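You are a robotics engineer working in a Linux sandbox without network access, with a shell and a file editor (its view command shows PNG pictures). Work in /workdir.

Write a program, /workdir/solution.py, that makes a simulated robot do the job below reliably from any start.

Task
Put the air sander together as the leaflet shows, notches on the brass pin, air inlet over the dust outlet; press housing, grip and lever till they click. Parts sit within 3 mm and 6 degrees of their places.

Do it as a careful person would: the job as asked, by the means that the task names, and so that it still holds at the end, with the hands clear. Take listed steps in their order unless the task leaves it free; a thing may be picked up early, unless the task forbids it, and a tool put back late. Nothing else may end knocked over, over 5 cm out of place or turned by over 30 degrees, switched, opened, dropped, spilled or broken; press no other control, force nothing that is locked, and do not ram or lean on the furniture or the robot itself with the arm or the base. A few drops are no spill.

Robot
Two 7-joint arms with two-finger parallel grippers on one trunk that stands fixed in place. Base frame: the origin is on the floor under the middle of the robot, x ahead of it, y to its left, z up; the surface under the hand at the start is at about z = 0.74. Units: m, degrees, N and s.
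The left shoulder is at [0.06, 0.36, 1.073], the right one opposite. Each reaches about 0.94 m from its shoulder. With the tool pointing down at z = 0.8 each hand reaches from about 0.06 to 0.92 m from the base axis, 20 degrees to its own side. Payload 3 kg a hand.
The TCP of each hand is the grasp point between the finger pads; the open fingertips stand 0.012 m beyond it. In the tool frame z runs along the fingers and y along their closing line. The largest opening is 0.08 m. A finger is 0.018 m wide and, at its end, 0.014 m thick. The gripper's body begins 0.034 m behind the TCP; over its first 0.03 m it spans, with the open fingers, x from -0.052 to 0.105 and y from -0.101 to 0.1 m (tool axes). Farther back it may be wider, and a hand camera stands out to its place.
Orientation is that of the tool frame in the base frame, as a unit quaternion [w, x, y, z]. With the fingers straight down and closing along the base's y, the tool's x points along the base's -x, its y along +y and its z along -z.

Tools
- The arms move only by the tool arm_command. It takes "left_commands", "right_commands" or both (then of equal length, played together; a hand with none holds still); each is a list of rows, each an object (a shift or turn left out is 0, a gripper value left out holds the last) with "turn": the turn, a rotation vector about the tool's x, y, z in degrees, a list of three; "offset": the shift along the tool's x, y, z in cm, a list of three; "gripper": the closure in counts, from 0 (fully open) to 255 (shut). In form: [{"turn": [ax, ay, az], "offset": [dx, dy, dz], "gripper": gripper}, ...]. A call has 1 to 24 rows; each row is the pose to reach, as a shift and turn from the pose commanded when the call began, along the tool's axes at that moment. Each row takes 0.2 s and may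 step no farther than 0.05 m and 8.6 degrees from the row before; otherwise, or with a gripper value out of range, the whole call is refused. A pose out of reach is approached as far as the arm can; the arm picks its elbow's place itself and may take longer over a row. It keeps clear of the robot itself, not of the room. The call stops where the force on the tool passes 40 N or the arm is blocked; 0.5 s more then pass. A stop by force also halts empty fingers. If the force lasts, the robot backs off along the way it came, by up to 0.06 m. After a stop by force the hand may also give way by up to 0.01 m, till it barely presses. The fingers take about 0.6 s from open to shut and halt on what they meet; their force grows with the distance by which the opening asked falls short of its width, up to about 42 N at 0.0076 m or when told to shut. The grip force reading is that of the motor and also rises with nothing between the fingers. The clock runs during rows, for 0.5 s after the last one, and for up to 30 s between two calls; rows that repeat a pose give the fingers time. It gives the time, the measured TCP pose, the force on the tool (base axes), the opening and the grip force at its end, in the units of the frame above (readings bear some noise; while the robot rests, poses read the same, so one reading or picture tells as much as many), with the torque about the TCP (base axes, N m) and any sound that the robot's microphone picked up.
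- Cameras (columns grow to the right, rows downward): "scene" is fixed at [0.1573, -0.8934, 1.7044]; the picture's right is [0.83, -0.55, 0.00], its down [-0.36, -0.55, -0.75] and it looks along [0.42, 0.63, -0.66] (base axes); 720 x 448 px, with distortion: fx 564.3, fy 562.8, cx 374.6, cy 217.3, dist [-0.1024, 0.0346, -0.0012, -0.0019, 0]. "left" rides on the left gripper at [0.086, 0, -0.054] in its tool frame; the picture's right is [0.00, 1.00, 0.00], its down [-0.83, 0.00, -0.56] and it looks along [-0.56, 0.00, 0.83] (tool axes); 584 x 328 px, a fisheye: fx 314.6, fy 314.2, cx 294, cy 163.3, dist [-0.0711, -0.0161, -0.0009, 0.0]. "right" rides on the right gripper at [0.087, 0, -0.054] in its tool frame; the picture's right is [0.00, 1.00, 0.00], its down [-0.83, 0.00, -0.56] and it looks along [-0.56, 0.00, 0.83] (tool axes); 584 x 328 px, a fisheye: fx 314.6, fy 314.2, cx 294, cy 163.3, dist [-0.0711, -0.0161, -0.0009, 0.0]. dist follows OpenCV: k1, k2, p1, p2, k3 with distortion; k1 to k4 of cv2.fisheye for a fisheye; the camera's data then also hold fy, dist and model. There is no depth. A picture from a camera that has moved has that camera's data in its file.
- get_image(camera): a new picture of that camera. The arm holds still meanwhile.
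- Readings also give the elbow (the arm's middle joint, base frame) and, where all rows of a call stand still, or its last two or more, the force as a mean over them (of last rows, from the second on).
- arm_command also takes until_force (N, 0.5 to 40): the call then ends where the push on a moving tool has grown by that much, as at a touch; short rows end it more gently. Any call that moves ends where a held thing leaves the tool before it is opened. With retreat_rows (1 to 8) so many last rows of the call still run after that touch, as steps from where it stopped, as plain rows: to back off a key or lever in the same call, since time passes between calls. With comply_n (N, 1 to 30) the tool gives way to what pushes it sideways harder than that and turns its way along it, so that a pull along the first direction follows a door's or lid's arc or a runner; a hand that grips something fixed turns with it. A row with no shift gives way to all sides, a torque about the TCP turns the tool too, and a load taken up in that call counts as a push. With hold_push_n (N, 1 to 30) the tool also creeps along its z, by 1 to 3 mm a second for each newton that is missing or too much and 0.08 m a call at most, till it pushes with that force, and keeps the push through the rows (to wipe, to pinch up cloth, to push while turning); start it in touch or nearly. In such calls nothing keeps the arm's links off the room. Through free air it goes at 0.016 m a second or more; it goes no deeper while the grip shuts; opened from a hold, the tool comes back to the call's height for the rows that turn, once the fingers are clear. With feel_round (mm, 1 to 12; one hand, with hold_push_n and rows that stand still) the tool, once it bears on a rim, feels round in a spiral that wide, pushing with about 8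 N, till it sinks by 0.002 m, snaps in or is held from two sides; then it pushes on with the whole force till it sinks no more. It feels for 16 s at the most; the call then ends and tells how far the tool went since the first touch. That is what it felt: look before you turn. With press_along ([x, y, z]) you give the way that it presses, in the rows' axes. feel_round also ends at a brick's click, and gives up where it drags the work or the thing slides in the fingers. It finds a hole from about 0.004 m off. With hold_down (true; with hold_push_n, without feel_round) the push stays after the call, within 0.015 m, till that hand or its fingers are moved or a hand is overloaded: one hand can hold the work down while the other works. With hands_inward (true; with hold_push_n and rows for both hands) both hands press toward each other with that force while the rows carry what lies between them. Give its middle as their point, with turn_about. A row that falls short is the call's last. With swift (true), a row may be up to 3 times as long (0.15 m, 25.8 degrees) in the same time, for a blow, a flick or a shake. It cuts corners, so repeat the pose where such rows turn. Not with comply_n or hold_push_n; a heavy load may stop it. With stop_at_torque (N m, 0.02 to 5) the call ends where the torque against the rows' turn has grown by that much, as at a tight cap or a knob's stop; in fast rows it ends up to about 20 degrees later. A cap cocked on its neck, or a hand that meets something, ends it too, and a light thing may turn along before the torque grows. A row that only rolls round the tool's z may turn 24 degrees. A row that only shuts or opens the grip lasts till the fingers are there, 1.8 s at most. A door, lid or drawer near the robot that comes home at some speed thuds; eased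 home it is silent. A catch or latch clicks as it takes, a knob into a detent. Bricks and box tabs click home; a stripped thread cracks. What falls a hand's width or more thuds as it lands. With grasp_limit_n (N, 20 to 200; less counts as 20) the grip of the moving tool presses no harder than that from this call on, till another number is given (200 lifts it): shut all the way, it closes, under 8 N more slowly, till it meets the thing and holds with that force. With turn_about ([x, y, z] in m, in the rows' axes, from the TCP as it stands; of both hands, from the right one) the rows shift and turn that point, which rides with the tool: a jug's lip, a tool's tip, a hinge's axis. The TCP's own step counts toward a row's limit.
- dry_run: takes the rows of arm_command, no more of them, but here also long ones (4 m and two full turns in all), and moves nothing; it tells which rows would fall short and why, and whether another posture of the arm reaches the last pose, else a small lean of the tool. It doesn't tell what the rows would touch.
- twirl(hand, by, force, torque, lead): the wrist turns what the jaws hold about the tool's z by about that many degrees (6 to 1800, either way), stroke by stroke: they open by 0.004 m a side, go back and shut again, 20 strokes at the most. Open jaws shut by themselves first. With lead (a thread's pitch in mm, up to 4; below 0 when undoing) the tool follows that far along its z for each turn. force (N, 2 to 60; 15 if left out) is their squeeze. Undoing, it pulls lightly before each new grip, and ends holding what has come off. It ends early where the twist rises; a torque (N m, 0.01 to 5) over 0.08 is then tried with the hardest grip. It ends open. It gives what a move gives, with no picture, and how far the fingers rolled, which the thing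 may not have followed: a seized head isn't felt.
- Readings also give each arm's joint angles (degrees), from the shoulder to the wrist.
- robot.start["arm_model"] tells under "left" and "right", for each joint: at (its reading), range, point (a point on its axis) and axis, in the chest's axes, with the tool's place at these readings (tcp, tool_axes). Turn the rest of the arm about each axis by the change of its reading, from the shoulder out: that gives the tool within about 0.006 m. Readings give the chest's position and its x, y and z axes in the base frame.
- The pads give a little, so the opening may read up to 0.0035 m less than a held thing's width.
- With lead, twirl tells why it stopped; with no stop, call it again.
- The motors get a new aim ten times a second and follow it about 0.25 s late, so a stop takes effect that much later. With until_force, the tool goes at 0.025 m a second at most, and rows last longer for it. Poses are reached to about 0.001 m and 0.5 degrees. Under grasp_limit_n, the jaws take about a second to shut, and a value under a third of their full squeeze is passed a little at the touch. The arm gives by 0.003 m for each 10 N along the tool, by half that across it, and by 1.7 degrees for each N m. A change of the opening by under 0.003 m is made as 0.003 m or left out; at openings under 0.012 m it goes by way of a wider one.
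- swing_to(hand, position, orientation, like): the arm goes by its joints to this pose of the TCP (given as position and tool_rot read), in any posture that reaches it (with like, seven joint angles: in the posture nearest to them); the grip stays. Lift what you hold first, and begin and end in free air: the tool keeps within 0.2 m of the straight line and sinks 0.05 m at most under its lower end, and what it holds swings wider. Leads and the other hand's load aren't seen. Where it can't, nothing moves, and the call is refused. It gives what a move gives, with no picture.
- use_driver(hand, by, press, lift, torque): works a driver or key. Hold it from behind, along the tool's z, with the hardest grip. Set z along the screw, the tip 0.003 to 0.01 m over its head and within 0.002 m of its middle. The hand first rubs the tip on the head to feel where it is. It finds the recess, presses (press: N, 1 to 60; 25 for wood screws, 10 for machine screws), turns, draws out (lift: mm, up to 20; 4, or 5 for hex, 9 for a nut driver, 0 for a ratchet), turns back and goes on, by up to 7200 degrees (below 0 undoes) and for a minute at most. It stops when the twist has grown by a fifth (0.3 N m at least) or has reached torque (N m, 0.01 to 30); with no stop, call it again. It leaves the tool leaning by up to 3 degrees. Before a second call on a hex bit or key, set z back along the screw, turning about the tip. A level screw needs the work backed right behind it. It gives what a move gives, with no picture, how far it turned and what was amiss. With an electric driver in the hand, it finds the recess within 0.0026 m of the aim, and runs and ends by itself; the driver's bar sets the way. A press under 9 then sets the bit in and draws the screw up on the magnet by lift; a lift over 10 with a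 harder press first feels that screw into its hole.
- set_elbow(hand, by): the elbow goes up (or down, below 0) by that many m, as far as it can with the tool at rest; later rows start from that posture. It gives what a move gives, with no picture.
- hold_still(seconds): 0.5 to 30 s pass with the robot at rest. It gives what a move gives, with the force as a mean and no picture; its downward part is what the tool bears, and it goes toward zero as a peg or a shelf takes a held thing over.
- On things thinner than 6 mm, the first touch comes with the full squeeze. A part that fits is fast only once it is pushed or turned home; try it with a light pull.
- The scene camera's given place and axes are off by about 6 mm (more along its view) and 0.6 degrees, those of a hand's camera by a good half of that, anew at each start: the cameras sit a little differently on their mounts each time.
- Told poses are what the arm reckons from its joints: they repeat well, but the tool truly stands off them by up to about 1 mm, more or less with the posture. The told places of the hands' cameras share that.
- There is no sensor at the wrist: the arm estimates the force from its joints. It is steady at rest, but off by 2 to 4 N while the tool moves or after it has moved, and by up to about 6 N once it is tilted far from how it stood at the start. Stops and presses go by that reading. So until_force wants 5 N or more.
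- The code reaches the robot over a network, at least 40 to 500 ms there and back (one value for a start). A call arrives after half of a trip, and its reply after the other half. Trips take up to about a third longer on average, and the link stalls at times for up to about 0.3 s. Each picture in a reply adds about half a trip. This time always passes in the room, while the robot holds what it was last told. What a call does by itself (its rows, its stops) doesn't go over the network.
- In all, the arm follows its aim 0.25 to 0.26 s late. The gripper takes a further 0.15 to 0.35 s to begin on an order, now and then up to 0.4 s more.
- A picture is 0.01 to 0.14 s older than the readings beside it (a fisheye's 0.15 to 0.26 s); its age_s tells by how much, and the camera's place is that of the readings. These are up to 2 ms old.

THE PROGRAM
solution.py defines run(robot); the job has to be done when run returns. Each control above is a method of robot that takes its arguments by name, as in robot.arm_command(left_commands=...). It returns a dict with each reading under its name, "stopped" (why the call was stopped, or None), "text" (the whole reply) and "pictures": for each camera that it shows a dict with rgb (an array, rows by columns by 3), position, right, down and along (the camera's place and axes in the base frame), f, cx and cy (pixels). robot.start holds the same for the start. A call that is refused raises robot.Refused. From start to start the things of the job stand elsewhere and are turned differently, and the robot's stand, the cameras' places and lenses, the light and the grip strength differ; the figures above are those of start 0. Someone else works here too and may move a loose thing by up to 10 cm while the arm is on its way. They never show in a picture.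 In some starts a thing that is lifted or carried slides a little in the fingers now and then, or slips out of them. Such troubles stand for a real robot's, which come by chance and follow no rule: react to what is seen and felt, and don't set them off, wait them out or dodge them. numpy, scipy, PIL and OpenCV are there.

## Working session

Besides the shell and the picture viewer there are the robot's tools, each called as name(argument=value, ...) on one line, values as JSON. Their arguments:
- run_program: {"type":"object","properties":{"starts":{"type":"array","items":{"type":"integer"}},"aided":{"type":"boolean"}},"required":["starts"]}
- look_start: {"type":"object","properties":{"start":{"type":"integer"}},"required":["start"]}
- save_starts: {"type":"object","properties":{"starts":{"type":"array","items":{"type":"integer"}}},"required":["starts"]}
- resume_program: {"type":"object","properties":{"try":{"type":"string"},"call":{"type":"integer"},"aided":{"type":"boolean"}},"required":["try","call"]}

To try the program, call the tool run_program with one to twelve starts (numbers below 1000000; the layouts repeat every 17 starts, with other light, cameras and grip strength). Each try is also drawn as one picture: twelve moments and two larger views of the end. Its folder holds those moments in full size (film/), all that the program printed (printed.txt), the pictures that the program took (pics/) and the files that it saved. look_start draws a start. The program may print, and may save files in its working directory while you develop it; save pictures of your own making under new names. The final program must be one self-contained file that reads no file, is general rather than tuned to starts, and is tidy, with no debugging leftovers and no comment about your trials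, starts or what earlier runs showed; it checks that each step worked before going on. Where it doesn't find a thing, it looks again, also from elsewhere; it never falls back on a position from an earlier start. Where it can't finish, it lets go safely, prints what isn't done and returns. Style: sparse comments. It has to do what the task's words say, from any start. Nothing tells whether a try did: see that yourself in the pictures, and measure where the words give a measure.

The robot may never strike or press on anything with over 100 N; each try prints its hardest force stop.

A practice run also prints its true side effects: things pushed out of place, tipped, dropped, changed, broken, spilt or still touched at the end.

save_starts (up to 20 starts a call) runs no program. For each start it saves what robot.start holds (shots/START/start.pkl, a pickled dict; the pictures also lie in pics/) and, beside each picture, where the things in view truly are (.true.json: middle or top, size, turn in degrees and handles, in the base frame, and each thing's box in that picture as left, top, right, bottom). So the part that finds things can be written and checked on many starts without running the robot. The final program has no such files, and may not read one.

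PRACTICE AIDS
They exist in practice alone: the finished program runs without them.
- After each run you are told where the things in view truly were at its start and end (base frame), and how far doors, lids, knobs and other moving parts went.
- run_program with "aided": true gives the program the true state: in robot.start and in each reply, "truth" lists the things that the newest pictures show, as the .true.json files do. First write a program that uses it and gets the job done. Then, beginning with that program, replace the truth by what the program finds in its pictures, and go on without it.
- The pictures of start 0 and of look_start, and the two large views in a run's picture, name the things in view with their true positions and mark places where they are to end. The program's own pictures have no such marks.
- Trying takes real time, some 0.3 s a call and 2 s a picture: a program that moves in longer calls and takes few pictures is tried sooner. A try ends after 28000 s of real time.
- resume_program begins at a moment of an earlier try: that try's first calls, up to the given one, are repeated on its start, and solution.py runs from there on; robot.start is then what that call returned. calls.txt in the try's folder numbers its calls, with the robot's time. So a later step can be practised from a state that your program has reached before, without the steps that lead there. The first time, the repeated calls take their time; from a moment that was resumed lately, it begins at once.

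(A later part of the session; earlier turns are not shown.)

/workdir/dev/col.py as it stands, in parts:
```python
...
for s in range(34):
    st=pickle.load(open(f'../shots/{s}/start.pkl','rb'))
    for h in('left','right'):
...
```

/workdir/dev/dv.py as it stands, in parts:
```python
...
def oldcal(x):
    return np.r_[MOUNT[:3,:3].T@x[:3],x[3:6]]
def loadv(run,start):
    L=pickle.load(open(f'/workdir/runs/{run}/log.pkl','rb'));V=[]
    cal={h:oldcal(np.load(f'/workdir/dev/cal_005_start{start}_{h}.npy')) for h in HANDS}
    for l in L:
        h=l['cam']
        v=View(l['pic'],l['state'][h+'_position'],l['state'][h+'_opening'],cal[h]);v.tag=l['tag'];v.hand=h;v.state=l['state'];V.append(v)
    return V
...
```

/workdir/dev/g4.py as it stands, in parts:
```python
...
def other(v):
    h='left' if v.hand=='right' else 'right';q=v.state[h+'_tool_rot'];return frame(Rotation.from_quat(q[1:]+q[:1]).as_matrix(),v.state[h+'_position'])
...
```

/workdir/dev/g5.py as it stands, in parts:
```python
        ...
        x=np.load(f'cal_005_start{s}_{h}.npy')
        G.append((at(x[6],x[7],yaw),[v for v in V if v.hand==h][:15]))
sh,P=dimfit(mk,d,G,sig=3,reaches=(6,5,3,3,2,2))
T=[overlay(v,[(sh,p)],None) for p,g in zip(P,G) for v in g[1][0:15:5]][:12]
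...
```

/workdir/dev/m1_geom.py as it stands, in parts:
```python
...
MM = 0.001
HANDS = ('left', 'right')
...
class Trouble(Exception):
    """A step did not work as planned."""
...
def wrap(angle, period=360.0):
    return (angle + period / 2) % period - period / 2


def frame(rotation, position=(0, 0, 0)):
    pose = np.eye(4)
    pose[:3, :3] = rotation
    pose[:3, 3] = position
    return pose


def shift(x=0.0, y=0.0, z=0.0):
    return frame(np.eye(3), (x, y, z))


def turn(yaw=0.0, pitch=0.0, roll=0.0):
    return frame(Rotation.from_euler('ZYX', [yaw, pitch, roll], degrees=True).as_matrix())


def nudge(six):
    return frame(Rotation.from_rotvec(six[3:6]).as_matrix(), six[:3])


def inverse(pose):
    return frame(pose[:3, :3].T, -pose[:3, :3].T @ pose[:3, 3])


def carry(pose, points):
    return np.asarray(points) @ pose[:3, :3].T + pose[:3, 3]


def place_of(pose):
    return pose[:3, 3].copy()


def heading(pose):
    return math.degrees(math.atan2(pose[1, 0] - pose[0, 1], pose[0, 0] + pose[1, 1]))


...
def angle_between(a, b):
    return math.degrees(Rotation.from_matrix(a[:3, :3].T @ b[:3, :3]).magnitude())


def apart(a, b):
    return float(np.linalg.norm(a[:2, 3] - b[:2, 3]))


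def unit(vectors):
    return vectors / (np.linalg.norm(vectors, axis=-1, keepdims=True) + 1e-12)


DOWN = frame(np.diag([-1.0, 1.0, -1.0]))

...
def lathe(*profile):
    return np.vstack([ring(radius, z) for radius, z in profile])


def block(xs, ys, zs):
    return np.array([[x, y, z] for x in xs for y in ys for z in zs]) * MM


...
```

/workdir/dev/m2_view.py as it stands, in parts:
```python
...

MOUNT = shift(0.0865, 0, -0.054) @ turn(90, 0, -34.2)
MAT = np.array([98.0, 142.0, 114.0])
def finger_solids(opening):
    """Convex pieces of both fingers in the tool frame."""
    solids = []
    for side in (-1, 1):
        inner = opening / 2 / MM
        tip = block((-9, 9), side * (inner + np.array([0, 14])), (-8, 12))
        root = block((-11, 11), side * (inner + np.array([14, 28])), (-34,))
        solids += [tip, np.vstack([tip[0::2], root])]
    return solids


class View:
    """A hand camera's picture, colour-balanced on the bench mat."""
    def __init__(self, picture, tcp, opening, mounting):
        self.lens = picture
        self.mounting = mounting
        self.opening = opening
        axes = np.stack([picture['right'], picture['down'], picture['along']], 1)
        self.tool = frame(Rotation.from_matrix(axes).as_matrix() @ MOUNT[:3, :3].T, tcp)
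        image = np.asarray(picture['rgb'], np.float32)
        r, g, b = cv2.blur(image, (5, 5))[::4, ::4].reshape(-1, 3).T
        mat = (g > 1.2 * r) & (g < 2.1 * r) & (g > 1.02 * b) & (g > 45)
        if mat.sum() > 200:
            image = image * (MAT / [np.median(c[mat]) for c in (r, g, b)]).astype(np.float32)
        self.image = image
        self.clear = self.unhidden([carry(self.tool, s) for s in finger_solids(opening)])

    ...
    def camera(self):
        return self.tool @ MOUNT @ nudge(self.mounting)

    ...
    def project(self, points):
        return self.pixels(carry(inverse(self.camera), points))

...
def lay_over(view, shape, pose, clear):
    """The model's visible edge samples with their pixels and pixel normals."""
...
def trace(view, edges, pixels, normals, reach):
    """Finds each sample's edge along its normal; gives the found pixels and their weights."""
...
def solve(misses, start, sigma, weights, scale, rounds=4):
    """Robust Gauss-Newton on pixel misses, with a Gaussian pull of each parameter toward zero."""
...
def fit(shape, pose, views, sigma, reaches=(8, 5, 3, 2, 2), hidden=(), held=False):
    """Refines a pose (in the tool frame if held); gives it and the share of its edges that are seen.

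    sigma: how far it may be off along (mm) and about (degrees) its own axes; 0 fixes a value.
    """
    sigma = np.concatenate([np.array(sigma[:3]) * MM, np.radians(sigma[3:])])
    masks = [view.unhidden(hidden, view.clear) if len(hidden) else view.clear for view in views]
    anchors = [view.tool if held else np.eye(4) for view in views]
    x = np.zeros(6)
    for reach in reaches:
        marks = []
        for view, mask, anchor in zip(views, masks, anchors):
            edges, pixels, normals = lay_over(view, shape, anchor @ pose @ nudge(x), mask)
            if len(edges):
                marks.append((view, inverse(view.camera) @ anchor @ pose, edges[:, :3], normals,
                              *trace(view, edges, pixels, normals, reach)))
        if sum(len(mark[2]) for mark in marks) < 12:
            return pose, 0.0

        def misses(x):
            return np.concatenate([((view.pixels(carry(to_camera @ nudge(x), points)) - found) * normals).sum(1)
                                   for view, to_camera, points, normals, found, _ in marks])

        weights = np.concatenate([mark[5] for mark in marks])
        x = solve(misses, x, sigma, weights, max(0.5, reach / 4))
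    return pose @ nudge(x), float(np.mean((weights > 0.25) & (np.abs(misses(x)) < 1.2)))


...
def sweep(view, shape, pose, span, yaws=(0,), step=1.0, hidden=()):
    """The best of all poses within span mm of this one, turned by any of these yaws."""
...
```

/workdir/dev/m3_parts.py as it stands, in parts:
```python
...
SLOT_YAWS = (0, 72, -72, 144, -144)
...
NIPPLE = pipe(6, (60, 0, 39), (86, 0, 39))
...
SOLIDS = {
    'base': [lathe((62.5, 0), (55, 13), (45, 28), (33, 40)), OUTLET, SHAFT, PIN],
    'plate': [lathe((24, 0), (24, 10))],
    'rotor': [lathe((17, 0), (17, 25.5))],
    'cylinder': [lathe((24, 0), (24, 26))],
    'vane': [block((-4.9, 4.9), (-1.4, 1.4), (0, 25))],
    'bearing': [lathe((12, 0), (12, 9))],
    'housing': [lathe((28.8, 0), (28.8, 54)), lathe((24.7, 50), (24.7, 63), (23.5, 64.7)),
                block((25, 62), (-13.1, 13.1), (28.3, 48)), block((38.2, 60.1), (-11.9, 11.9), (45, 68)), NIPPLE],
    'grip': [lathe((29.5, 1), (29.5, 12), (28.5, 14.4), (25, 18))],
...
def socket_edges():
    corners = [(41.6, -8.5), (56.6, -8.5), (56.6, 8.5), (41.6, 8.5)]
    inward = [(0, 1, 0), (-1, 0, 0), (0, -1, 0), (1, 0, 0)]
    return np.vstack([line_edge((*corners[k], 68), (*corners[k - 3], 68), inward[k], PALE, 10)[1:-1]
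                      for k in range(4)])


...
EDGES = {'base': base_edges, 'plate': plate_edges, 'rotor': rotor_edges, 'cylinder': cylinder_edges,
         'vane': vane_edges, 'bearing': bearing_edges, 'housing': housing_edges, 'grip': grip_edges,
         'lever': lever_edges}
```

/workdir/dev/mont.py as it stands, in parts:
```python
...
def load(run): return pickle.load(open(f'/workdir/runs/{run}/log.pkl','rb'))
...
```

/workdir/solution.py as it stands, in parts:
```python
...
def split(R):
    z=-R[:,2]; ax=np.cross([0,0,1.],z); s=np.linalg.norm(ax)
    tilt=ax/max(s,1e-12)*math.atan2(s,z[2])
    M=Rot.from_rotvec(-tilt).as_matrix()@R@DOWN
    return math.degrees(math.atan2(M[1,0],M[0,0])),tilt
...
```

View /workdir/dev/a.png

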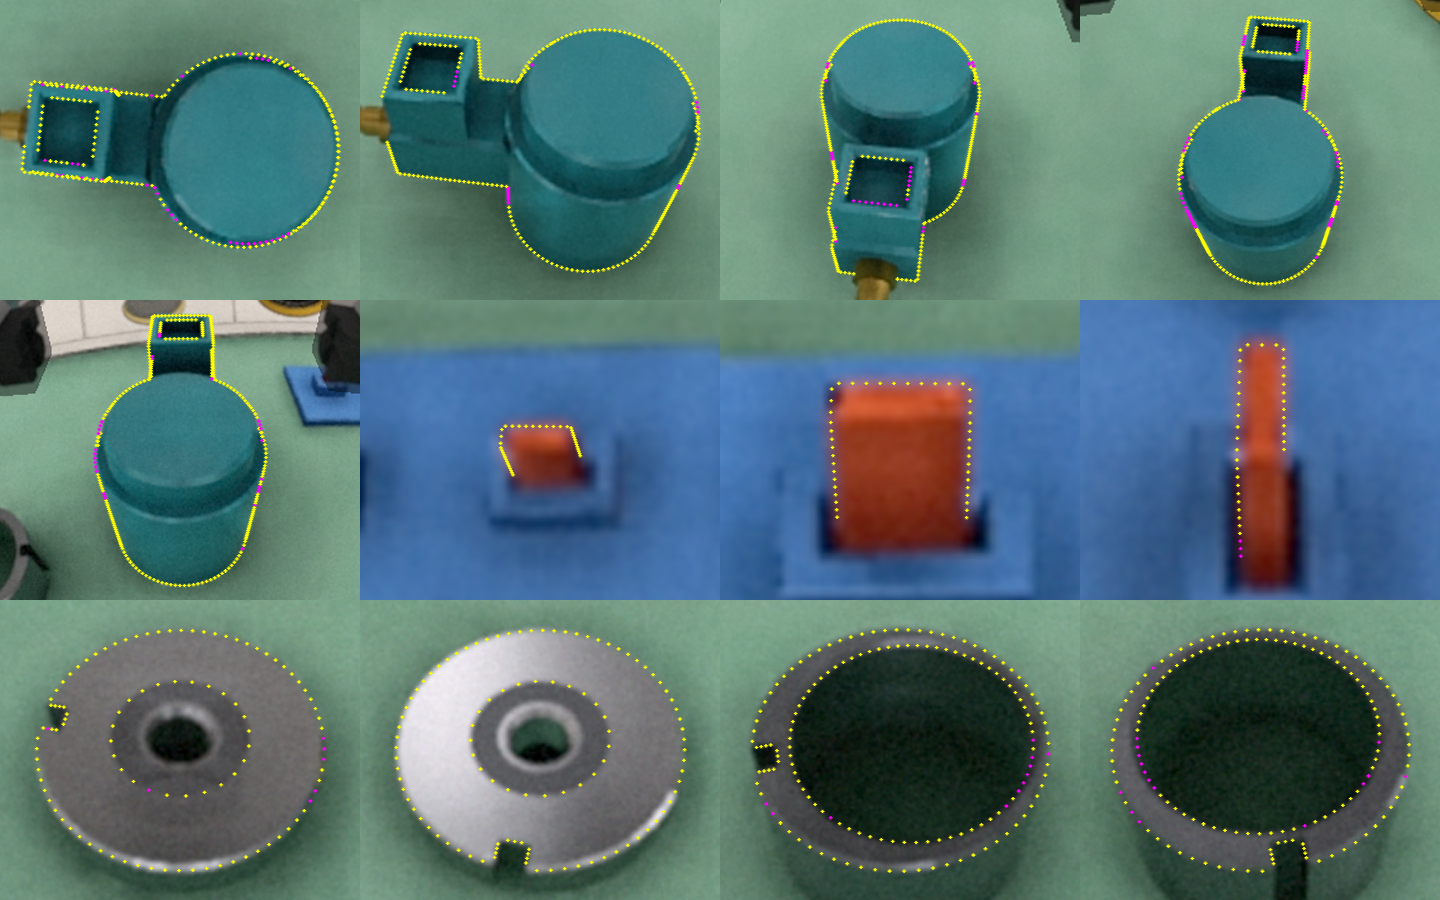

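```bash
cd /workdir/dev; python3 - <<'EOF'
s=open('m2_view.py').read()
s=s.replace("MOUNT = shift(0.0865, 0, -0.054) @ turn(90, 0, -34.2)","MOUNT = DOWN @ shift(0.0865, 0, -0.054) @ turn(90, 0, -34.2)")
s=s.replace('''    """Convex pieces of both fingers in the tool frame."""''','''    """Convex pieces of both fingers in the hand's frame."""''')
s=s.replace("(-8, 12))","(8, -12))").replace("(-34,))","(34,))")
s=s.replace("self.tool","self.hand").replace("view.tool","view.hand").replace("(in the tool frame if held)","(in the hand's frame if held)")
open('m2_view.py','w').write(s)
s=open('m1_geom.py').read()
s=s.replace("DOWN = frame(np.diag([-1.0, 1.0, -1.0]))","# A hand's frame is its tool frame flipped by DOWN: z points up the fingers, x away from the camera.\nDOWN = frame(np.diag([-1.0, 1.0, -1.0]))")
open('m1_geom.py','w').write(s)
s=open('dv.py').read()
s=s.replace("return np.r_[MOUNT[:3,:3].T@x[:3],x[3:6]]","return np.r_[(DOWN@MOUNT)[:3,:3].T@x[:3],x[3:6]]").replace("v.hand=h;","v.side=h;")
open('dv.py','w').write(s)
s=open('g5.py').read().replace("v.hand==h","v.side==h");open('g5.py','w').write(s)
s=open('m3_parts.py').read()
s=s.replace("corners = [(41.6, -8.5), (56.6, -8.5), (56.6, 8.5), (41.6, 8.5)]","corners = [(41.8, -8.4), (56.8, -8.4), (56.8, 8.4), (41.8, 8.4)]")
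s=s.replace("""[lathe((28.8, 0), (28.8, 54)), lathe((24.7, 50), (24.7, 63), (23.5, 64.7)),
                block((25, 62), (-13.1, 13.1), (28.3, 48)), block((38.2, 60.1), (-11.9, 11.9), (45, 68)), NIPPLE]""","""[lathe((28.5, 0), (28.5, 53)), lathe((25.7, 50), (25.7, 61), (23.2, 65)),
                block((25, 62.3), (-13.1, 13.1), (28.6, 48)), block((38.2, 60.4), (-12, 12), (45, 68)), NIPPLE]""")
open('m3_parts.py','w').write(s)
EOF
cat > m5_arm.py <<'EOF'

# ---------------------------------------------------------------- the arms

SHOULDERS = {'left': np.array([0.06, 0.36, 1.073]), 'right': np.array([0.06, -0.36, 1.073])}
RESTS = {'left': shift(0.35, 0.5, 1.05), 'right': shift(0.35, -0.5, 1.05)}
LONGEST_REACH = 0.712
WIDEST_TWIST = 150.0


def wrist_from_shoulder(side, pose):
    return place_of(pose) + 0.207 * pose[:3, 2] - SHOULDERS[side]


def stretch(side, pose):
    wrist = wrist_from_shoulder(side, pose)
    along = wrist @ pose[:3, 2]
    return math.hypot(along, np.linalg.norm(wrist - along * pose[:3, 2]) - 0.088)


def easy_yaw(side, pose):
    """The heading at which the last joint is in the middle of its range."""
    wrist = wrist_from_shoulder(side, pose)
    return math.degrees(math.atan2(wrist[1], wrist[0])) + (45 if side == 'right' else -45)


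def twist(side, pose):
    return wrap(heading(pose) - easy_yaw(side, pose))


def reaches(side, pose):
    return stretch(side, pose) <= LONGEST_REACH and abs(twist(side, pose)) <= WIDEST_TWIST


def raised(pose, mm):
    return shift(z=mm * MM) @ pose


class Arm:
    def __init__(self, robot, side):
        self.robot = robot
        self.side = side
        self.mounting = np.zeros(6)
        self.read(robot.start)
        self.aim = self.pose
        self.clicked = False

    def read(self, reply):
        w, x, y, z = reply[self.side + '_tool_rot']
        self.pose = frame(Rotation.from_quat([x, y, z, w]).as_matrix(), reply[self.side + '_position']) @ DOWN
        self.opening = reply[self.side + '_opening']
        self.force = np.array(reply[self.side + '_force'])

    def send(self, poses, opening=None, **options):
        """Runs one call through these hand poses; tells whether it ran to its end."""
        rows = []
        for pose in poses:
            step = DOWN @ inverse(self.aim) @ pose @ DOWN
            rows.append({'offset': (100 * place_of(step)).tolist(),
                         'turn': Rotation.from_matrix(step[:3, :3]).as_rotvec(degrees=True).tolist()})
            if opening is not None:
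                rows[-1]['gripper'] = int(round(255 * (1 - np.clip(opening / 80, 0, 1))))
        reply = self.robot.arm_command(**{self.side + '_commands': rows}, **options)
        self.read(reply)
        self.clicked |= 'click' in reply['text'].lower()
        self.aim = self.pose if reply['stopped'] or 'hold_push_n' in options else poses[-1]
        return not reply['stopped']

    def line(self, target, step):
        """Poses from the present aim to the target; the wrist turns the way its range allows."""
        ends = (self.aim, target)
        yaws = [easy_yaw(self.side, pose) + twist(self.side, pose) for pose in ends]
        tilts = [Rotation.from_matrix((pose @ turn(-yaw))[:3, :3]).as_rotvec() for pose, yaw in zip(ends, yaws)]
        way = place_of(target) - place_of(self.aim)
        swing = math.hypot(yaws[1] - yaws[0], math.degrees(np.linalg.norm(tilts[1] - tilts[0])))
        count = max(1, math.ceil(np.linalg.norm(way) / (step * MM) - 1e-6), math.ceil(swing / 8))
        return [nudge([*(place_of(self.aim) + u * way), *(tilts[0] + u * (tilts[1] - tilts[0]))])
                @ turn(yaws[0] + u * (yaws[1] - yaws[0])) for u in np.arange(1, count + 1) / count]

    def glide(self, target, step=40.0, opening=None, **options):
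        poses = self.line(target, step) + [target]
        return all(self.send(poses[k:k + 24], opening, **options) for k in range(0, len(poses), 24))

    def move(self, target, step=40.0, opening=None):
        """A move through free air."""
        for _ in range(2):
            if not self.glide(target, step, opening):
                raise Trouble(f'the {self.side} arm was stopped on its way')
            if np.linalg.norm(place_of(self.pose) - place_of(target)) < 1.5 * MM and angle_between(self.pose, target) < 1:
                return
            self.aim = self.pose
        if np.linalg.norm(place_of(self.pose) - place_of(target)) > 4 * MM:
            raise Trouble(f'the {self.side} arm fell short')

    def travel(self, target, height, opening=None):
        """Goes up to this height, across and down to the target."""
        if apart(self.aim, target) > 8 * MM or angle_between(self.aim, target) > 10:
            if self.aim[2, 3] < height - MM:
                self.move(raised(self.aim, (height - self.aim[2, 3]) / MM))
            if target[2, 3] < height - MM:
                self.move(raised(target, (height - target[2, 3]) / MM), opening=opening)
        self.move(target, opening=opening)

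    def home_in(self, target, tolerance=(0.25, 0.25), tries=10):
        """Comes down onto the target until the joints' friction leaves the hand close enough to it."""
        offset = np.zeros(3)
        for attempt in range(tries):
            aim = shift(*offset) @ target
            self.send([raised(aim, 6) @ shift(2 * MM, 2 * MM), raised(aim, 6), raised(aim, 4), raised(aim, 2), aim, aim])
            miss = place_of(self.pose) - place_of(target)
            slack = 1 + max(0, attempt - 4) * 0.25
            if np.all(np.abs(miss @ target[:3, :2]) < slack * np.array(tolerance) * MM):
                break
            offset -= miss * (0.9 if attempt == 0 else 0.5)

    def lower(self, mm, step=1.0, force=7.0):
        """Goes straight down till it touches; gives the mm by which it stayed short."""
        goal = raised(self.aim, -mm)
        floor = self.pose[2, 3] - mm * MM
        self.glide(goal, step, until_force=force)
        return (self.pose[2, 3] - floor) / MM

    def set_opening(self, mm, **options):
        self.send([self.aim] * 2, mm, **options)

    def look(self):
        picture = self.robot.get_image(camera=self.side)['pictures'][self.side]
        return View(picture, place_of(self.pose), self.opening, self.mounting)
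EOF
cat > tail_dev.py <<'EOF'


# ================= development wrapper
import pickle, time, os, traceback
np.set_printoptions(suppress=True, linewidth=200, precision=2)
def show(p):
    e=Rotation.from_matrix(p[:3,:3]).as_euler('ZYX',degrees=True)
    return f'[{p[0,3]*1e3:.2f} {p[1,3]*1e3:.2f} {p[2,3]*1e3:.2f} | {e[0]:.1f} {e[1]:.1f} {e[2]:.1f}]'
class Spy:
    def __init__(s,robot):
        s.r=robot;s.start=robot.start;s.Refused=robot.Refused;s.log=[];s.n=0;s.last={k:v for k,v in robot.start.items() if k not in('pictures','truth','arm_model')};s.tag=''
    def __getattr__(s,name):
        f=getattr(s.r,name)
        def g(**k):
            o=f(**k);s.n+=1
            if name=='get_image':
                s.log.append(dict(kind='pic',n=s.n,tag=s.tag,cam=k['camera'],pic=o['pictures'][k['camera']],truth=o.get('truth'),state=s.last))
            else:
                s.last={a:b for a,b in o.items() if a not in('pictures','truth')}
                s.log.append(dict(kind=name,n=s.n,tag=s.tag,args=k,reply=s.last))
            return o
        return g
    def save(s): pickle.dump(s.log,open('log.pkl','wb'))
EOF
cat > ex6.py <<'EOF'
NAMES={'sander base':'base','end plate':'plate','motor cylinder':'cylinder','slotted rotor':'rotor','rotor vane':'vane','ball bearing':'bearing','sander housing':'housing','palm grip':'grip','throttle lever':'lever'}
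def true_poses(truth):
    out={}
    for t in truth:
        k=NAMES.get(t['name'])
        if not k: continue
        p=shift(t['centre'][0],t['centre'][1],.746 if k=='vane' else .74)@turn(t['yaw'])
        if k=='base': p=p@shift(-.0115)
        if k=='housing': p=p@shift(-.0285)
        if k=='lever': p=p@shift(.028,0,.002)@turn(0,-14)
        out.setdefault(k,[]).append(p)
    return out
def calibrate(arm,base):
    middle=easy_yaw(arm.side,raised(base,130))
    views=[]
    for yaw,z,dx,pitch in ((-120,135,0,0),(-60,220,20,0),(-40,145,-40,-25),(0,135,0,0),(40,145,30,20),(60,135,0,0),(120,135,0,0)):
        p=shift(*place_of(base))@turn(middle+yaw)@shift(dx*MM,0,z*MM)@turn(0,pitch)
        if reaches(arm.side,p):
            arm.travel(p,.87);views.append(arm.look())
    own=[fit(bare_base_edges,sweep(v,bare_base_edges,base,12,step=2),[v],(5,5,5,1,1,5))[0] for v in views]
    x=np.zeros(12);sigma=np.r_[[4*MM]*3,np.radians([.5]*3),10*MM,10*MM,3*MM,0,0,.1]
    for rnd in range(3):
        marks=[]
        for v,p in zip(views,own):
            e,px,n=lay_over(v,bare_base_edges,p if rnd==0 else base@nudge(x[6:]),v.clear)
            marks.append((v,e[:,:3],n,*trace(v,e,px,n,2)))
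        def misses(x):
            arm.mounting[:]=x[:6]
            return np.concatenate([((v.project(carry(base@nudge(x[6:]),P))-f)*n).sum(1) for v,P,n,f,w in marks])
        w=np.concatenate([m[4] for m in marks])
        for sc in ((20,3,.5) if rnd==0 else (.5,)): x=solve(misses,x,sigma,w,sc)
        r=misses(x)
    print('cal',arm.side,x[:3]*1000,np.degrees(x[3:6]),np.median(abs(r)),show(base@nudge(x[6:])))
    return base@nudge(x[6:])
def solids(kind,pose): return [carry(pose,s) for s in SOLIDS[kind]]
def run(robot):
    spy=Spy(robot)
    try: work(spy)
    except Exception: traceback.print_exc(file=__import__('sys').stdout)
    spy.save()
def work(R):
    W=true_poses(R.start['truth']);A={s:Arm(R,s) for s in HANDS}
    for s in HANDS: A[s].move(RESTS[s])
    base=W['base'][0];B={}
    for s in ('right','left'):
        R.tag='cal';B[s]=calibrate(A[s],base);A[s].travel(RESTS[s],1.)
    stack=[]
    def txt(): return R.last['text'][:400]
    def hidden(b): return [x for k,p in stack for x in solids(k,b@p)]
    def do(side,kind,pose,goals,grasps,wide,tight,entry,drop,tol=(.3,.3)):
        arm=A[side];other=A['left' if side=='right' else 'right']
        if apart(other.aim,RESTS[other.side])>.01: other.travel(RESTS[other.side],1.)
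        b=B[side]
        opts=[(max(abs(twist(side,pose@g)),abs(twist(side,b@goal@g))),i,j) for i,g in enumerate(grasps) for j,goal in enumerate(goals) if ok(kind,goal@g)]
        _,i,j=min(opts);g=grasps[i];goal=goals[j]
        print('==',kind,'call',R.n,'twist',_,show(g))
        R.tag=kind+' hover';arm.travel(raised(pose@g,55),.93,wide);v=arm.look()
        shape=standing_vane_edges if kind=='vane' else EDGES[kind]
        p2,s=fit(shape,sweep(v,shape,pose,3),[v],(3,3,0,0,0,5) if kind!='lever' else (3,3,.5,0,.5,5),reaches=(4,3,2,2));print(' at',show(inverse(pose)@p2),round(s,2));pose=p2
        arm.move(raised(pose@g,25));arm.home_in(raised(pose@g,20),(.4,.4));print(' short',arm.lower(20,2.5))
        held=inverse(arm.pose)@pose
        arm.set_opening(tight);print(' open',arm.opening,R.last[side+'_finger_force'],arm.force)
        arm.move(raised(arm.aim,40),10);R.tag=kind+' lifted';v=arm.look()
        held[1,3]=0
        sig=(2,1,.5,.5,.5,3) if kind!='vane' else (.3,.5,.3,0,0,0)
        h2,s=fit(EDGES[kind],held,[v],sig,held=True,reaches=(4,3,2,2));print(' held',show(held),show(h2),round(s,2));held=h2
        R.tag=kind+' over';arm.travel(raised(b@goal@inverse(held),entry+45),.95);v=arm.look()
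        h2,s=fit(EDGES[kind],held,[v],sig,held=True,reaches=(4,3,2,2));print(' held2',show(h2),round(s,2));held=h2
        hid=hidden(b)+solids(kind,v.hand@held)
        b2,s=fit(base_edges,b,[v],(3,3,0,0,0,1),hidden=hid);print(' base',show(inverse(b)@b2),round(s,2));b=B[side]=b2
        target=b@goal
        if kind in('vane','grip','lever'):
            ref='rotor' if kind=='vane' else 'housing';k=[q[0] for q in stack].index(ref)
            r,s=fit(EDGES[ref],b@stack[k][1],[v],(1,1,0,0,0,2),hidden=solids(kind,v.hand@held)+solids('base',b)[2:]*(kind=='vane'),reaches=(3,2,2));print(' ref',show(inverse(b)@r),round(s,2))
            target=r@inverse(stack[k][1])@goal
        arm.move(raised(target@inverse(held),entry+8))
        n=R.n;arm.home_in(raised(target@inverse(held),entry+2),tol);print(' aimed',R.n-n,show(inverse(target)@arm.pose@held))
        R.tag=kind+' entry';v=arm.look()
        if kind=='vane':
            r2,s=fit(EDGES[ref],r,[v],(1,1,0,0,0,2),hidden=solids(kind,v.hand@held)+solids('base',b)[2:],reaches=(3,2,2));print(' ref2',show(inverse(b)@r2),round(s,2),show(inverse(r2@inverse(stack[k][1])@goal)@v.hand@held))
        R.tag=kind+' down'
        short=arm.lower(entry+2-drop,1. if entry-drop<25 else 1.5);print(' down short',round(short,2),show(inverse(target)@arm.pose@held),arm.force,R.last['stopped'])
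        arm.look()
        if short>2 and kind not in('housing','grip','lever'):
            arm.send([arm.aim]*4,hold_push_n=8,feel_round=3);print(' felt',show(inverse(target)@arm.pose@held),txt())
        arm.set_opening(wide if kind=='vane' else min(80,arm.opening/MM+12))
        arm.move(raised(arm.aim,55),10);R.tag=kind+' done';v=arm.look()
        b2,s=fit(base_edges,b,[v],(3,3,0,0,0,1),hidden=hidden(b)+solids(kind,target));print(' base after',show(inverse(b)@b2),round(s,2));b=B[side]=b2
        if kind!='vane':
            p,s=fit(EDGES[kind],b@goal,[v],(.5,.5,4,0,0,3),hidden=solids('base',b)[2:]*(kind in('plate','rotor','cylinder','bearing')));print(' sits',show(inverse(b@goal)@p),round(s,2))
            stack.append((kind,goal@turn(heading(inverse(b@goal)@p))))
        if kind in('housing','grip','lever'):
            top={'housing':65,'grip':18,'lever':22}[kind]
            p=frame(turn(heading(arm.aim))[:3,:3],place_of(b@goal)+[0,0,(top+12)*MM])
            arm.move(raised(p,20),opening=0);R.tag=kind+' press'
            for f in (6,15,30):
                arm.lower(22 if f==6 else 14,1.,f);print(' press',f,(arm.pose[2,3]-p[2,3])*1000,arm.force,R.last['stopped'],arm.clicked);print(txt())
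            arm.clicked=False
            arm.move(raised(p,50),10,80);R.tag=kind+' pressed';v=arm.look()
            p,s=fit(EDGES[kind],b@goal,[v],(.5,.5,4,0,0,3));print(' sits',show(inverse(b@goal)@p),round(s,2))
    def ok(kind,hand):
        return kind not in('plate','rotor','cylinder','bearing') or abs(wrap(heading(hand),180))<41
    def around(z,yaws=range(0,360,10)): return [shift(z=z*MM)@turn(y) for y in yaws]
    do('left','plate',W['plate'][0],[shift(z=.04)],around(15),70,0,57,11)
    do('left','rotor',W['rotor'][0],[shift(z=.05)@turn(y) for y in SLOT_YAWS],around(25),56,0,47,-.5)
    do('left','cylinder',W['cylinder'][0],[shift(-.0002,0,.05)],around(25),70,0,36,-.5)
    rot=stack[1][1]@turn(-round(heading(stack[1][1])/72)*72);stack[1]=('rotor',rot)
    for pose,y in zip(W['vane'],SLOT_YAWS):
        goals=[rot@turn(y)@shift(.0125)]
        gs=[];
        do('right','vane',pose if True else pose,goals,[shift(.003,0,.031)@turn(f) for f in (0,180)],18,0,26,17.5,(.5,.12))
    do('left','plate',W['plate'][1],[shift(z=.076)],around(15),70,0,21,-.5)
    do('left','bearing',W['bearing'][0],around(86),around(14,range(0,360,20)),46,0,11,-.5)
    do('right','housing',W['housing'][0],[shift(z=.04)],around(50,[0,180,20,-20,160,200]),80,0,57,-3)
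    do('left','grip',W['grip'][0],around(92,range(0,360,30)),around(15,range(0,360,30)),80,55,14,-3)
    do('right','lever',W['lever'][0],[shift(.0493,0,.095)],[shift(-.004,0,.0245)@turn(f) for f in (0,180)],44,0,14,-3,(.2,.2))
    for s in HANDS: A[s].travel(RESTS[s],1.)
EOF
cat m1_geom.py m2_view.py m3_parts.py m5_arm.py tail_dev.py ex6.py > ../solution.py; python3 -c "exec(open('/workdir/solution.py').read())"
```

```text
(no output)
```

run_program(starts=[0], aided=true)

```text
start 0: the program ran to its end; ended at 81 s after 46 calls; force stops 0; side effects: as plate0 is still touched; picture: runs/009_start0/film.png
truly, at the start (base frame, m): sander base middle [0.656, -0.051, 0.788], turned -99.0 degrees; end plate middle [0.563, 0.099, 0.745], turned -100.0 degrees; end plate middle [0.541, 0.342, 0.745], turned 62.0 degrees; motor cylinder middle [0.654, 0.23, 0.753], turned -79.0 degrees; slotted rotor middle [0.746, 0.102, 0.753], turned -36.0 degrees; rotor vane middle [0.789, -0.114, 0.759], turned -89.0 degrees; rotor vane middle [0.79, -0.154, 0.759], turned -89.0 degrees; rotor vane middle [0.791, -0.194, 0.759], turned -89.0 degrees; rotor vane middle [0.792, -0.234, 0.759], turned -89.0 degrees; rotor vane middle [0.792, -0.274, 0.759], turned -89.0 degrees; ball bearing middle [0.737, 0.24, 0.744], turned 42.0 degrees; sander housing middle [0.502, -0.186, 0.774], turned 83.0 degrees; palm grip middle [0.802, 0.321, 0.749], turned 60.0 degrees; throttle lever middle [0.832, -0.37, 0.746], turned 162.0 degrees; lever rest middle [0.7, -0.285, 0.747], turned -90.0 degrees; vane stand middle [0.791, -0.194, 0.747], turned -89.0 degrees
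truly, at the end (base frame, m): sander base middle [0.656, -0.051, 0.788], turned -99.0 degrees; end plate middle [0.649, -0.026, 0.94], turned -99.0 degrees; end plate middle [0.541, 0.342, 0.745], turned 62.0 degrees; motor cylinder middle [0.654, 0.23, 0.753], turned -79.0 degrees; slotted rotor middle [0.746, 0.102, 0.753], turned -36.0 degrees; rotor vane middle [0.791, -0.194, 0.759], turned -89.0 degrees; rotor vane middle [0.792, -0.234, 0.759], turned -89.0 degrees; rotor vane middle [0.792, -0.274, 0.759], turned -89.0 degrees; ball bearing middle [0.737, 0.24, 0.744], turned 42.0 degrees; sander housing middle [0.502, -0.186, 0.774], turned 83.0 degrees; palm grip middle [0.802, 0.321, 0.749], turned 60.0 degrees; throttle lever middle [0.832, -0.37, 0.746], turned 162.0 degrees; vane stand middle [0.791, -0.194, 0.747], turned -89.0 degrees; leaflet middle [0.947, -0.052, 0.873], turned -94.0 degrees; lever rest middle [0.7, -0.285, 0.747], turned -90.0 degrees
cal right [-2.21 -0.03 -0.39] [-0.05 -0.09  0.22] 0.13874239139024985 [657.56 -39.91 739.69 | -99.5 0.0 0.0]
cal left [-1.31  1.54  7.69] [0.34 0.   0.34] 0.16769418111907142 [657.37 -39.42 739.97 | -99.3 0.0 0.0]
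== plate call 34 twist 7.575802636476425 [0.00 0.00 15.00 | 20.0 0.0 0.0]
 at [0.06 0.29 0.00 | -0.7 0.0 0.0] 0.96
 short -0.7999999999999119
 open 0.0468 42.1 [-1.   0.9  0.3]
 held [-0.14 0.00 -14.80 | -20.2 -0.3 -0.0] [-0.22 -0.03 -14.28 | -20.6 -0.6 0.1] 0.89
Traceback (most recent call last):
  File "solution.py", line 652, in run
    try: work(spy)
         ~~~~^^^^^
  File "solution.py", line 718, in work
    do('left','plate',W['plate'][0],[shift(z=.04)],around(15),70,0,57,11)
    ~~^^^^^^^^^^^^^^^^^^^^^^^^^^^^^^^^^^^^^^^^^^^^^^^^^^^^^^^^^^^^^^^^^^^
  File "solution.py", line 681, in do
    R.tag=kind+' over';arm.travel(raised(b@goal@inverse(held),entry+45),.95);v=arm.look()
                       ~~~~~~~~~~^^^^^^^^^^^^^^^^^^^^^^^^^^^^^^^^^^^^^^^^^^^
  File "solution.py", line 564, in travel
    self.move(raised(target, (height - target[2, 3]) / MM), opening=opening)
    ~~~~~~~~~^^^^^^^^^^^^^^^^^^^^^^^^^^^^^^^^^^^^^^^^^^^^^^^^^^^^^^^^^^^^^^^
  File "solution.py", line 556, in move
    raise Trouble(f'the {self.side} arm fell short')
<run_path>.Trouble: the left arm fell short
```

```bash
cd /workdir/dev; python3 -c "
import pickle
L=pickle.load(open('../runs/009_start0/log.pkl','rb'))
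for l in L[-4:]:
    if l['kind']!='pic': print(l['n'],l['args']['left_commands'][-1],len(l['args']['left_commands']));print(l['reply']['text'][:900]);print()
"; ls ../runs
```

```text
44 {'offset': [0.0, 0.0, -15.499999999999991], 'turn': [0.0, 0.0, 0.0]} 5
clock: 77.7
left_position: [0.5633, 0.0992, 0.95]
left_tool_rot: [-0.001, 0.646, 0.763, -0.003]
left_force: [-0.2, -0.2, -1.3]
left_ft_torque: [0.1, -0.13, -0.01]
left_opening: 0.0468
left_finger_force: 41.9
left_joint angles: [136.6, -43.7, -101.6, 118.7, -49.6, 62.1, -20.7]
left_elbow: [0.2831, 0.459, 1.2901]
right_position: [0.3494, -0.5004, 1.0504]
right_tool_rot: [0.001, -0.001, 1.0, -0.001]
right_force: [1.5, 1.5, -0.1]
right_ft_torque: [-0.13, 0.18, -0.08]
right_opening: 0.0799
right_finger_force: 0.2
right_joint angles: [-62.4, -48.7, 34.2, 157.7, 27.1, 67.9, -49.3]
right_elbow: [0.0119, -0.168, 1.3332]
left joints allow a turn about the tool's z of: [200.0, -160.0]
chest position: [0.0001, -0.0001, 1.0731]
chest axes: [[1.0, 0.0, -0.0001], [0.0, 1.0, 0.0], [0.0001, 0.0, 1.0]]

45 {'offset': [-15.209244595277644, 7.049959297984598, 0.0], 'turn': [-0.07560821294648498, 0.618737885760649, -1.9978216043066124]} 6
clock: 79.6
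left_position: [0.6494, -0.0261, 0.95]
left_tool_rot: [-0.003, 0.633, 0.774, 0.002]
left_force: [-2.0, 1.3, -0.3]
left_ft_torque: [-0.14, -0.33, -0.04]
left_opening: 0.0468
left_finger_force: 41.5
left_joint angles: [163.7, -76.9, -92.3, 81.9, -76.8, 90.0, -13.3]
left_elbow: [0.3791, 0.3682, 1.1411]
left hand out of reach, approached as far as the arm can: row 5 (row 5: joint 1 at its end (1 is at the shoulder); short by 0.016 m and 0.0 degrees)
right_position: [0.3496, -0.5004, 1.0504]
right_tool_rot: [0.001, -0.001, 1.0, -0.001]
right_force: [2.0, 0.9, -0.9]
right_ft_torque: [-0.04, 0.17, 0.0]
right_opening: 0.0799
right_finger_force: 0.0
right_joint angles: [-62.4, -48.7, 34.2, 157.7, 27.2, 67.9, -49.3]
right_elbow: [0.0119, -0.168, 1.3332]
left joints allow a turn about the tool's z of: [190.0, -130.0]
chest position: [0.0001, -0.0002, 1.0731]
chest axes: [[1.0, 0.0, -0.0

46 {'offset': [-1.5013075220070808, 0.5177028192247857, -0.011139572771068362], 'turn': [-0.12783375291330157, 0.20599007917822199, 0.13598366158347835]} 2
clock: 80.5
left_position: [0.6494, -0.0257, 0.9501]
left_tool_rot: [-0.003, 0.633, 0.774, 0.002]
left_force: [-1.5, 1.6, -0.2]
left_ft_torque: [-0.14, -0.28, -0.03]
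left_opening: 0.0468
left_finger_force: 42.0
left_joint angles: [163.6, -76.9, -92.3, 82.0, -76.8, 90.0, -13.3]
left_elbow: [0.3791, 0.3682, 1.1411]
left hand out of reach, approached as far as the arm can: row 1 (row 1: joint 1 at its end (1 is at the shoulder); short by 0.016 m and 0.0 degrees)
right_position: [0.3495, -0.5003, 1.0504]
right_tool_rot: [0.001, -0.001, 1.0, -0.001]
right_force: [1.9, 0.9, -0.9]
right_ft_torque: [-0.04, 0.19, -0.01]
right_opening: 0.0799
right_finger_force: 0.2
right_joint angles: [-62.4, -48.7, 34.2, 157.7, 27.1, 67.9, -49.3]
right_elbow: [0.0119, -0.168, 1.3332]
left joints allow a turn about the tool's z of: [190.0, -130.0]
chest position: [0.0, -0.0001, 1.0731]
chest axes: [[1.0, 0.0, 0.0

002_start1
003_start0
004_start0
005_start0
005_start3
005_start9
006_start3
007_start20
007_start3
009_start0
```

```bash
cd /workdir/dev; python3 -c "
import pickle,numpy as np
from dv import *
L=pickle.load(open('../runs/009_start0/log.pkl','rb'))
for l in L:
    if l['kind']!='pic':
        h='left' if 'left_commands' in l['args'] else 'right';r=l['reply'];w,x,y,z=r[h+'_tool_rot']
        P=frame(Rotation.from_quat([x,y,z,w]).as_matrix(),r[h+'_position'])@DOWN
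        print(l['n'],h,show(P),r[h+'_joint angles'],r[h+'_elbow'])
S=pickle.load(open('../shots/0/start.pkl','rb'))
print(S['arm_model']['left'])
print([k for k in S])
"
```

```text
1 left [350.20 499.80 1050.50 | 0.0 0.0 -0.1] [-10.5, -41.8, -14.6, 158.6, -10.9, 62.7, -16.5] [-0.0931, 0.3529, 1.3621]
2 right [349.00 -499.80 1050.40 | 0.1 -0.1 0.1] [-6.9, -42.8, -18.2, 158.7, -13.6, 63.2, -14.3] [-0.0989, -0.3669, 1.3581]
3 right [657.00 -39.80 874.70 | -46.9 -0.0 -0.1] [21.8, 36.0, 7.4, 96.9, -5.9, 47.6, 78.7] [0.2901, -0.2569, 1.2809]
5 right [676.70 -35.50 960.30 | 13.2 0.1 0.1] [13.0, 33.5, 18.2, 88.9, -11.4, 59.4, 21.1] [0.2879, -0.281, 1.2931]
7 right [623.80 -61.60 885.20 | 32.9 -25.0 -0.2] [9.5, 25.9, 15.7, 124.3, -21.8, 6.4, 10.5] [0.263, -0.3032, 1.323]
9 right [657.20 -40.40 874.60 | 73.2 0.2 0.1] [4.2, 39.7, 28.1, 95.9, -22.9, 50.5, -31.5] [0.314, -0.3031, 1.2699]
11 right [645.40 -12.60 885.00 | 113.2 20.2 0.2] [14.5, 41.3, 25.8, 89.7, -41.2, 63.9, -55.4] [0.307, -0.2589, 1.2611]
13 right [657.60 -40.60 875.00 | 133.2 -0.2 -0.1] [-2.8, 42.5, 36.6, 95.7, -30.6, 52.1, -87.4] [0.3241, -0.324, 1.2611]
15 right [657.20 -40.30 875.00 | -166.8 -0.2 -0.1] [-10.5, 47.7, 47.1, 94.6, -40.4, 56.3, -142.4] [0.3379, -0.3501, 1.244]
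17 right [657.40 -40.20 1000.50 | -166.9 -0.2 -0.3] [-13.7, 38.3, 53.4, 91.0, -32.3, 67.6, -146.6] [0.304, -0.351, 1.2899]
18 right [361.90 -481.80 1047.90 | 7.3 -0.4 0.1] [-58.9, -47.7, 34.6, 157.5, 27.4, 67.1, -52.7] [0.0032, -0.1749, 1.3358]
19 right [349.80 -500.20 1050.60 | 0.1 -0.1 -0.0] [-62.6, -48.8, 34.4, 157.6, 27.3, 68.0, -49.3] [0.0131, -0.167, 1.3331]
20 left [645.40 -18.30 882.00 | 168.9 0.1 0.1] [29.8, 38.3, 3.6, 91.4, -2.8, 50.3, -156.6] [0.283, 0.2259, 1.2698]
21 left [657.90 -39.80 874.90 | 161.4 0.0 0.1] [29.6, 43.0, 5.2, 84.4, -4.4, 52.8, -162.6] [0.2959, 0.2169, 1.2481]
23 left [642.60 -53.10 960.40 | -138.9 -0.2 0.2] [39.5, 35.5, -5.5, 83.9, 3.9, 60.6, -105.7] [0.2579, 0.207, 1.2829]
25 left [677.00 -4.60 885.10 | -118.7 -25.1 -0.2] [23.5, 43.4, 2.5, 83.0, 27.7, 58.6, -109.2] [0.313, 0.2471, 1.2461]
27 left [657.50 -39.70 875.10 | -78.8 -0.0 0.3] [46.8, 44.0, -16.6, 84.5, 14.1, 53.3, -52.6] [0.2659, 0.1748, 1.2451]
29 left [657.60 -40.00 875.10 | -18.8 -0.0 -0.1] [54.5, 46.5, -27.0, 83.6, 23.7, 55.6, 2.5] [0.2529, 0.154, 1.237]
31 left [657.70 -39.40 875.20 | 41.3 0.3 -0.0] [61.4, 50.0, -37.0, 82.8, 33.1, 58.3, 58.0] [0.2399, 0.1339, 1.2259]
33 left [657.60 -39.60 1000.20 | 41.2 0.3 -0.0] [62.1, 41.0, -39.8, 78.5, 26.8, 70.0, 61.4] [0.226, 0.159, 1.27]
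34 left [350.00 500.30 1050.30 | 0.1 -0.1 0.1] [32.4, -64.3, -50.2, 155.3, -44.6, 81.2, 13.5] [-0.1268, 0.5541, 1.258]
35 left [562.80 99.60 929.40 | -80.0 0.2 0.1] [140.2, -39.7, -107.5, 119.8, -47.0, 57.0, -21.7] [0.2798, 0.4411, 1.3]
36 left [563.00 98.70 809.90 | -80.0 0.2 0.1] [150.7, -49.7, -122.6, 118.4, -60.0, 48.2, -14.8] [0.3291, 0.4309, 1.2431]
38 left [563.20 98.80 779.40 | -80.5 0.2 0.1] [153.0, -52.9, -125.9, 117.0, -63.4, 46.5, -13.7] [0.3409, 0.428, 1.2252]
39 left [563.20 98.70 775.60 | -80.5 0.2 0.1] [153.3, -53.3, -126.3, 116.8, -63.9, 46.3, -13.5] [0.3421, 0.4279, 1.223]
40 left [563.30 98.70 754.80 | -80.5 0.2 0.1] [152.3, -58.4, -125.4, 115.3, -69.4, 48.1, -11.3] [0.3521, 0.4368, 1.1979]
41 left [563.40 98.80 755.10 | -80.5 -0.1 -0.2] [152.0, -58.6, -125.3, 115.3, -69.1, 48.0, -11.6] [0.3521, 0.4391, 1.197]
42 left [563.10 99.20 794.70 | -80.5 -0.1 -0.3] [148.8, -55.1, -120.6, 117.4, -65.5, 50.6, -13.2] [0.3391, 0.446, 1.219]
44 left [563.30 99.20 950.00 | -80.5 -0.1 -0.3] [136.6, -43.7, -101.6, 118.7, -49.6, 62.1, -20.7] [0.2831, 0.459, 1.2901]
45 left [649.40 -26.10 950.00 | -78.6 0.4 -0.0] [163.7, -76.9, -92.3, 81.9, -76.8, 90.0, -13.3] [0.3791, 0.3682, 1.1411]
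46 left [649.40 -25.70 950.10 | -78.6 0.4 -0.0] [163.6, -76.9, -92.3, 82.0, -76.8, 90.0, -13.3] [0.3791, 0.3682, 1.1411]
{'at': [5.72, -5.74, 3.67, 131.46, 0.45, 54.31, 9.17], 'range': [[-164.0, 164.0], [-99.0, 99.0], [-164.0, 164.0], [6.0, 174.0], [-164.0, 164.0], [-33.0, 179.0], [-209.0, 119.0]], 'point': [[0.06, 0.36, 0.0], [0.06, 0.36, 0.0], [0.0286, 0.3632, 0.3144], [0.1095, 0.3497, 0.3226], [0.4648, 0.2921, 0.1654], [0.4648, 0.2921, 0.1654], [0.5516, 0.2781, 0.0583]], 'axis': [[0.0, 0.0, -1.0], [0.0997, 0.995, 0.0], [0.0995, -0.01, -0.995], [0.163, 0.9866, 0.0064], [-0.8015, 0.1286, 0.584], [0.1584, 0.9874, 0.0], [0.0006, -0.0001, 1.0]], 'slides': [False, False, False, False, False, False, False], 'tcp': [0.5516, 0.2781, -0.0417], 'tool_axes': [[-1.0, -0.0009, 0.0006], [-0.0009, 1.0, 0.0001], [-0.0006, 0.0001, -1.0]]}
['stopped', 'text', 'clock', 'left_position', 'left_tool_rot', 'left_force', 'left_ft_torque', 'left_opening', 'left_finger_force', 'left_joint angles', 'left_elbow', 'right_position', 'right_tool_rot', 'right_force', 'right_ft_torque', 'right_opening', 'right_finger_force', 'right_joint angles', 'right_elbow', 'chest position', 'chest axes', 'pictures', 'arm_model']
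```

```bash
cd /workdir/dev; python3 - <<'EOF'
import pickle,numpy as np
for s in (0,1,2,3,7,20,33):
    S=pickle.load(open(f'../shots/{s}/start.pkl','rb'));print(S['chest position'],S['chest axes'],S['arm_model']['left']['point'][0],S['arm_model']['right']['range'][6])
s=open('m5_arm.py').read()
s=s.replace('''def raised(pose, mm):''','''def elbow_up(side, pose):
    """Joint angles near this pose with the elbow above the line from shoulder to wrist."""
    upper, fore = 0.3266, 0.3928
    wrist = wrist_from_shoulder(side, pose)
    azimuth = math.atan2(wrist[1], wrist[0])
    outward = -math.asin(pose[:2, 2] @ unit(wrist[:2]))
    out = math.hypot(*wrist[:2]) - 0.088 * math.cos(outward)
    up = wrist[2] - 0.088 * math.sin(outward)
    bend = math.acos(np.clip((out ** 2 + up ** 2 - upper ** 2 - fore ** 2) / (2 * upper * fore), -1, 1))
    rise = math.atan2(out, up) - math.atan2(fore * math.sin(bend), upper + fore * math.cos(bend))
    shoulder, elbow = math.degrees(rise) - 14.6, math.degrees(bend) + 26.8
    mirror = 1 if side == 'right' else -1
    return [mirror * math.degrees(azimuth), shoulder, 0.0, elbow, 0.0,
            180 - shoulder - elbow - math.degrees(outward), -mirror * twist(side, pose) - 45]


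def raised(pose, mm):''')
s=s.replace('''    def travel(self''','''    def swing(self, target):
        """Goes to the target in short joint moves, which keep the elbow up."""
        poses = self.line(target, 10)
        hops = math.ceil(np.linalg.norm(place_of(target) - place_of(self.aim)) / 0.16 + 1e-6)
        for hop in range(1, hops + 1):
            pose = poses[max(0, round(hop * len(poses) / hops) - 1)]
            x, y, z, w = Rotation.from_matrix((pose @ DOWN)[:3, :3]).as_quat().tolist()
            reply = self.robot.swing_to(hand=self.side, position=place_of(pose).tolist(), orientation=[w, x, y, z],
                                        like=[float(angle) for angle in elbow_up(self.side, pose)])
            self.read(reply)
            self.aim = self.pose if reply['stopped'] else pose
            if reply['stopped']:
                raise Trouble(f'the {self.side} arm was stopped on its way')

    def travel(self''')
s=s.replace('''            if target[2, 3] < height - MM:
                self.move(raised(target, (height - target[2, 3]) / MM), opening=opening)
''','''            self.swing(raised(target, max(0, height - target[2, 3]) / MM))
''')
open('m5_arm.py','w').write(s)
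s=open('ex6.py').read()
s=s.replace("for s in HANDS: A[s].move(RESTS[s])","for s in HANDS: A[s].swing(RESTS[s])")
open('ex6.py','w').write(s)
EOF
cat m1_geom.py m2_view.py m3_parts.py m5_arm.py tail_dev.py ex6.py > ../solution.py; python3 -c "
exec(open('/workdir/solution.py').read())
print(np.round(elbow_up('left',shift(.5513,.2782,1.0313)),1),np.round(elbow_up('right',shift(.5681,-.1945,1.0444)),1),np.round(elbow_up('right',shift(.6238,-.0616,.8852)@turn(32.9,-25)),1))"
cat > calls.py <<'EOF'
import sys
from dv import *
L=pickle.load(open(f'/workdir/runs/{sys.argv[1]}/log.pkl','rb'));a,b=int(sys.argv[2]),int(sys.argv[3])
for l in L:
    if a<=l['n']<=b:
        if l['kind']=='pic': print(l['n'],'pic',l['cam'],l['tag']);continue
        k=l['args'];h=k.get('hand') or ('left' if 'left_commands' in k else 'right');r=l['reply'];w,x,y,z=r[h+'_tool_rot']
        P=frame(Rotation.from_quat([x,y,z,w]).as_matrix(),r[h+'_position'])@DOWN
        ex=[t for t in r['text'].split('\n') if not t.startswith(('left_','right_','clock','chest')) and 'joints allow' not in t]
        print(l['n'],l['kind'][:5],h[0],r['clock'],show(P),r[h+'_force'],r[h+'_opening'],r[h+'_joint angles'] if len(sys.argv)>4 else '',{x:y for x,y in k.items() if 'commands' not in x and l['kind']!='swing_to'} or '',*ex)
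EOF
```

```text
[0.0, -0.0001, 1.0731] [[1.0, 0.0004, 0.0], [-0.0004, 1.0, 0.0], [0.0, 0.0, 1.0]] [0.06, 0.36, 0.0] [-209.0, 119.0]
[0.0001, 0.0001, 1.073] [[1.0, 0.0004, 0.0], [-0.0004, 1.0, 0.0], [0.0, 0.0, 1.0]] [0.06, 0.36, 0.0] [-209.0, 119.0]
[0.0001, 0.0001, 1.0731] [[1.0, 0.0004, 0.0], [-0.0004, 1.0, 0.0], [0.0, 0.0, 1.0]] [0.06, 0.36, 0.0] [-209.0, 119.0]
[-0.0001, 0.0, 1.073] [[1.0, 0.0, 0.0], [0.0, 1.0, 0.0], [0.0, 0.0, 1.0]] [0.06, 0.36, 0.0] [-209.0, 119.0]
[-0.0, 0.0001, 1.0731] [[1.0, 0.0004, 0.0], [-0.0004, 1.0, 0.0], [0.0, 0.0, 1.0]] [0.06, 0.36, 0.0] [-209.0, 119.0]
[0.0, 0.0002, 1.073] [[1.0, 0.0004, 0.0], [-0.0004, 1.0, 0.0], [0.0, 0.0, 1.0]] [0.06, 0.36, 0.0] [-209.0, 119.0]
[-0.0, 0.0001, 1.0731] [[1.0, 0.0, 0.0], [0.0, 1.0, 0.0], [0.0, 0.0, 1.0]] [0.06, 0.36, 0.0] [-209.0, 119.0]
[  9.5  -5.8   0.  131.6   0.   54.2   9.5] [ 18.   -0.6   0.  123.5   0.   57.1  18. ] [ 27.1  24.6   0.  125.3   0.    5.3  -5.8]
```

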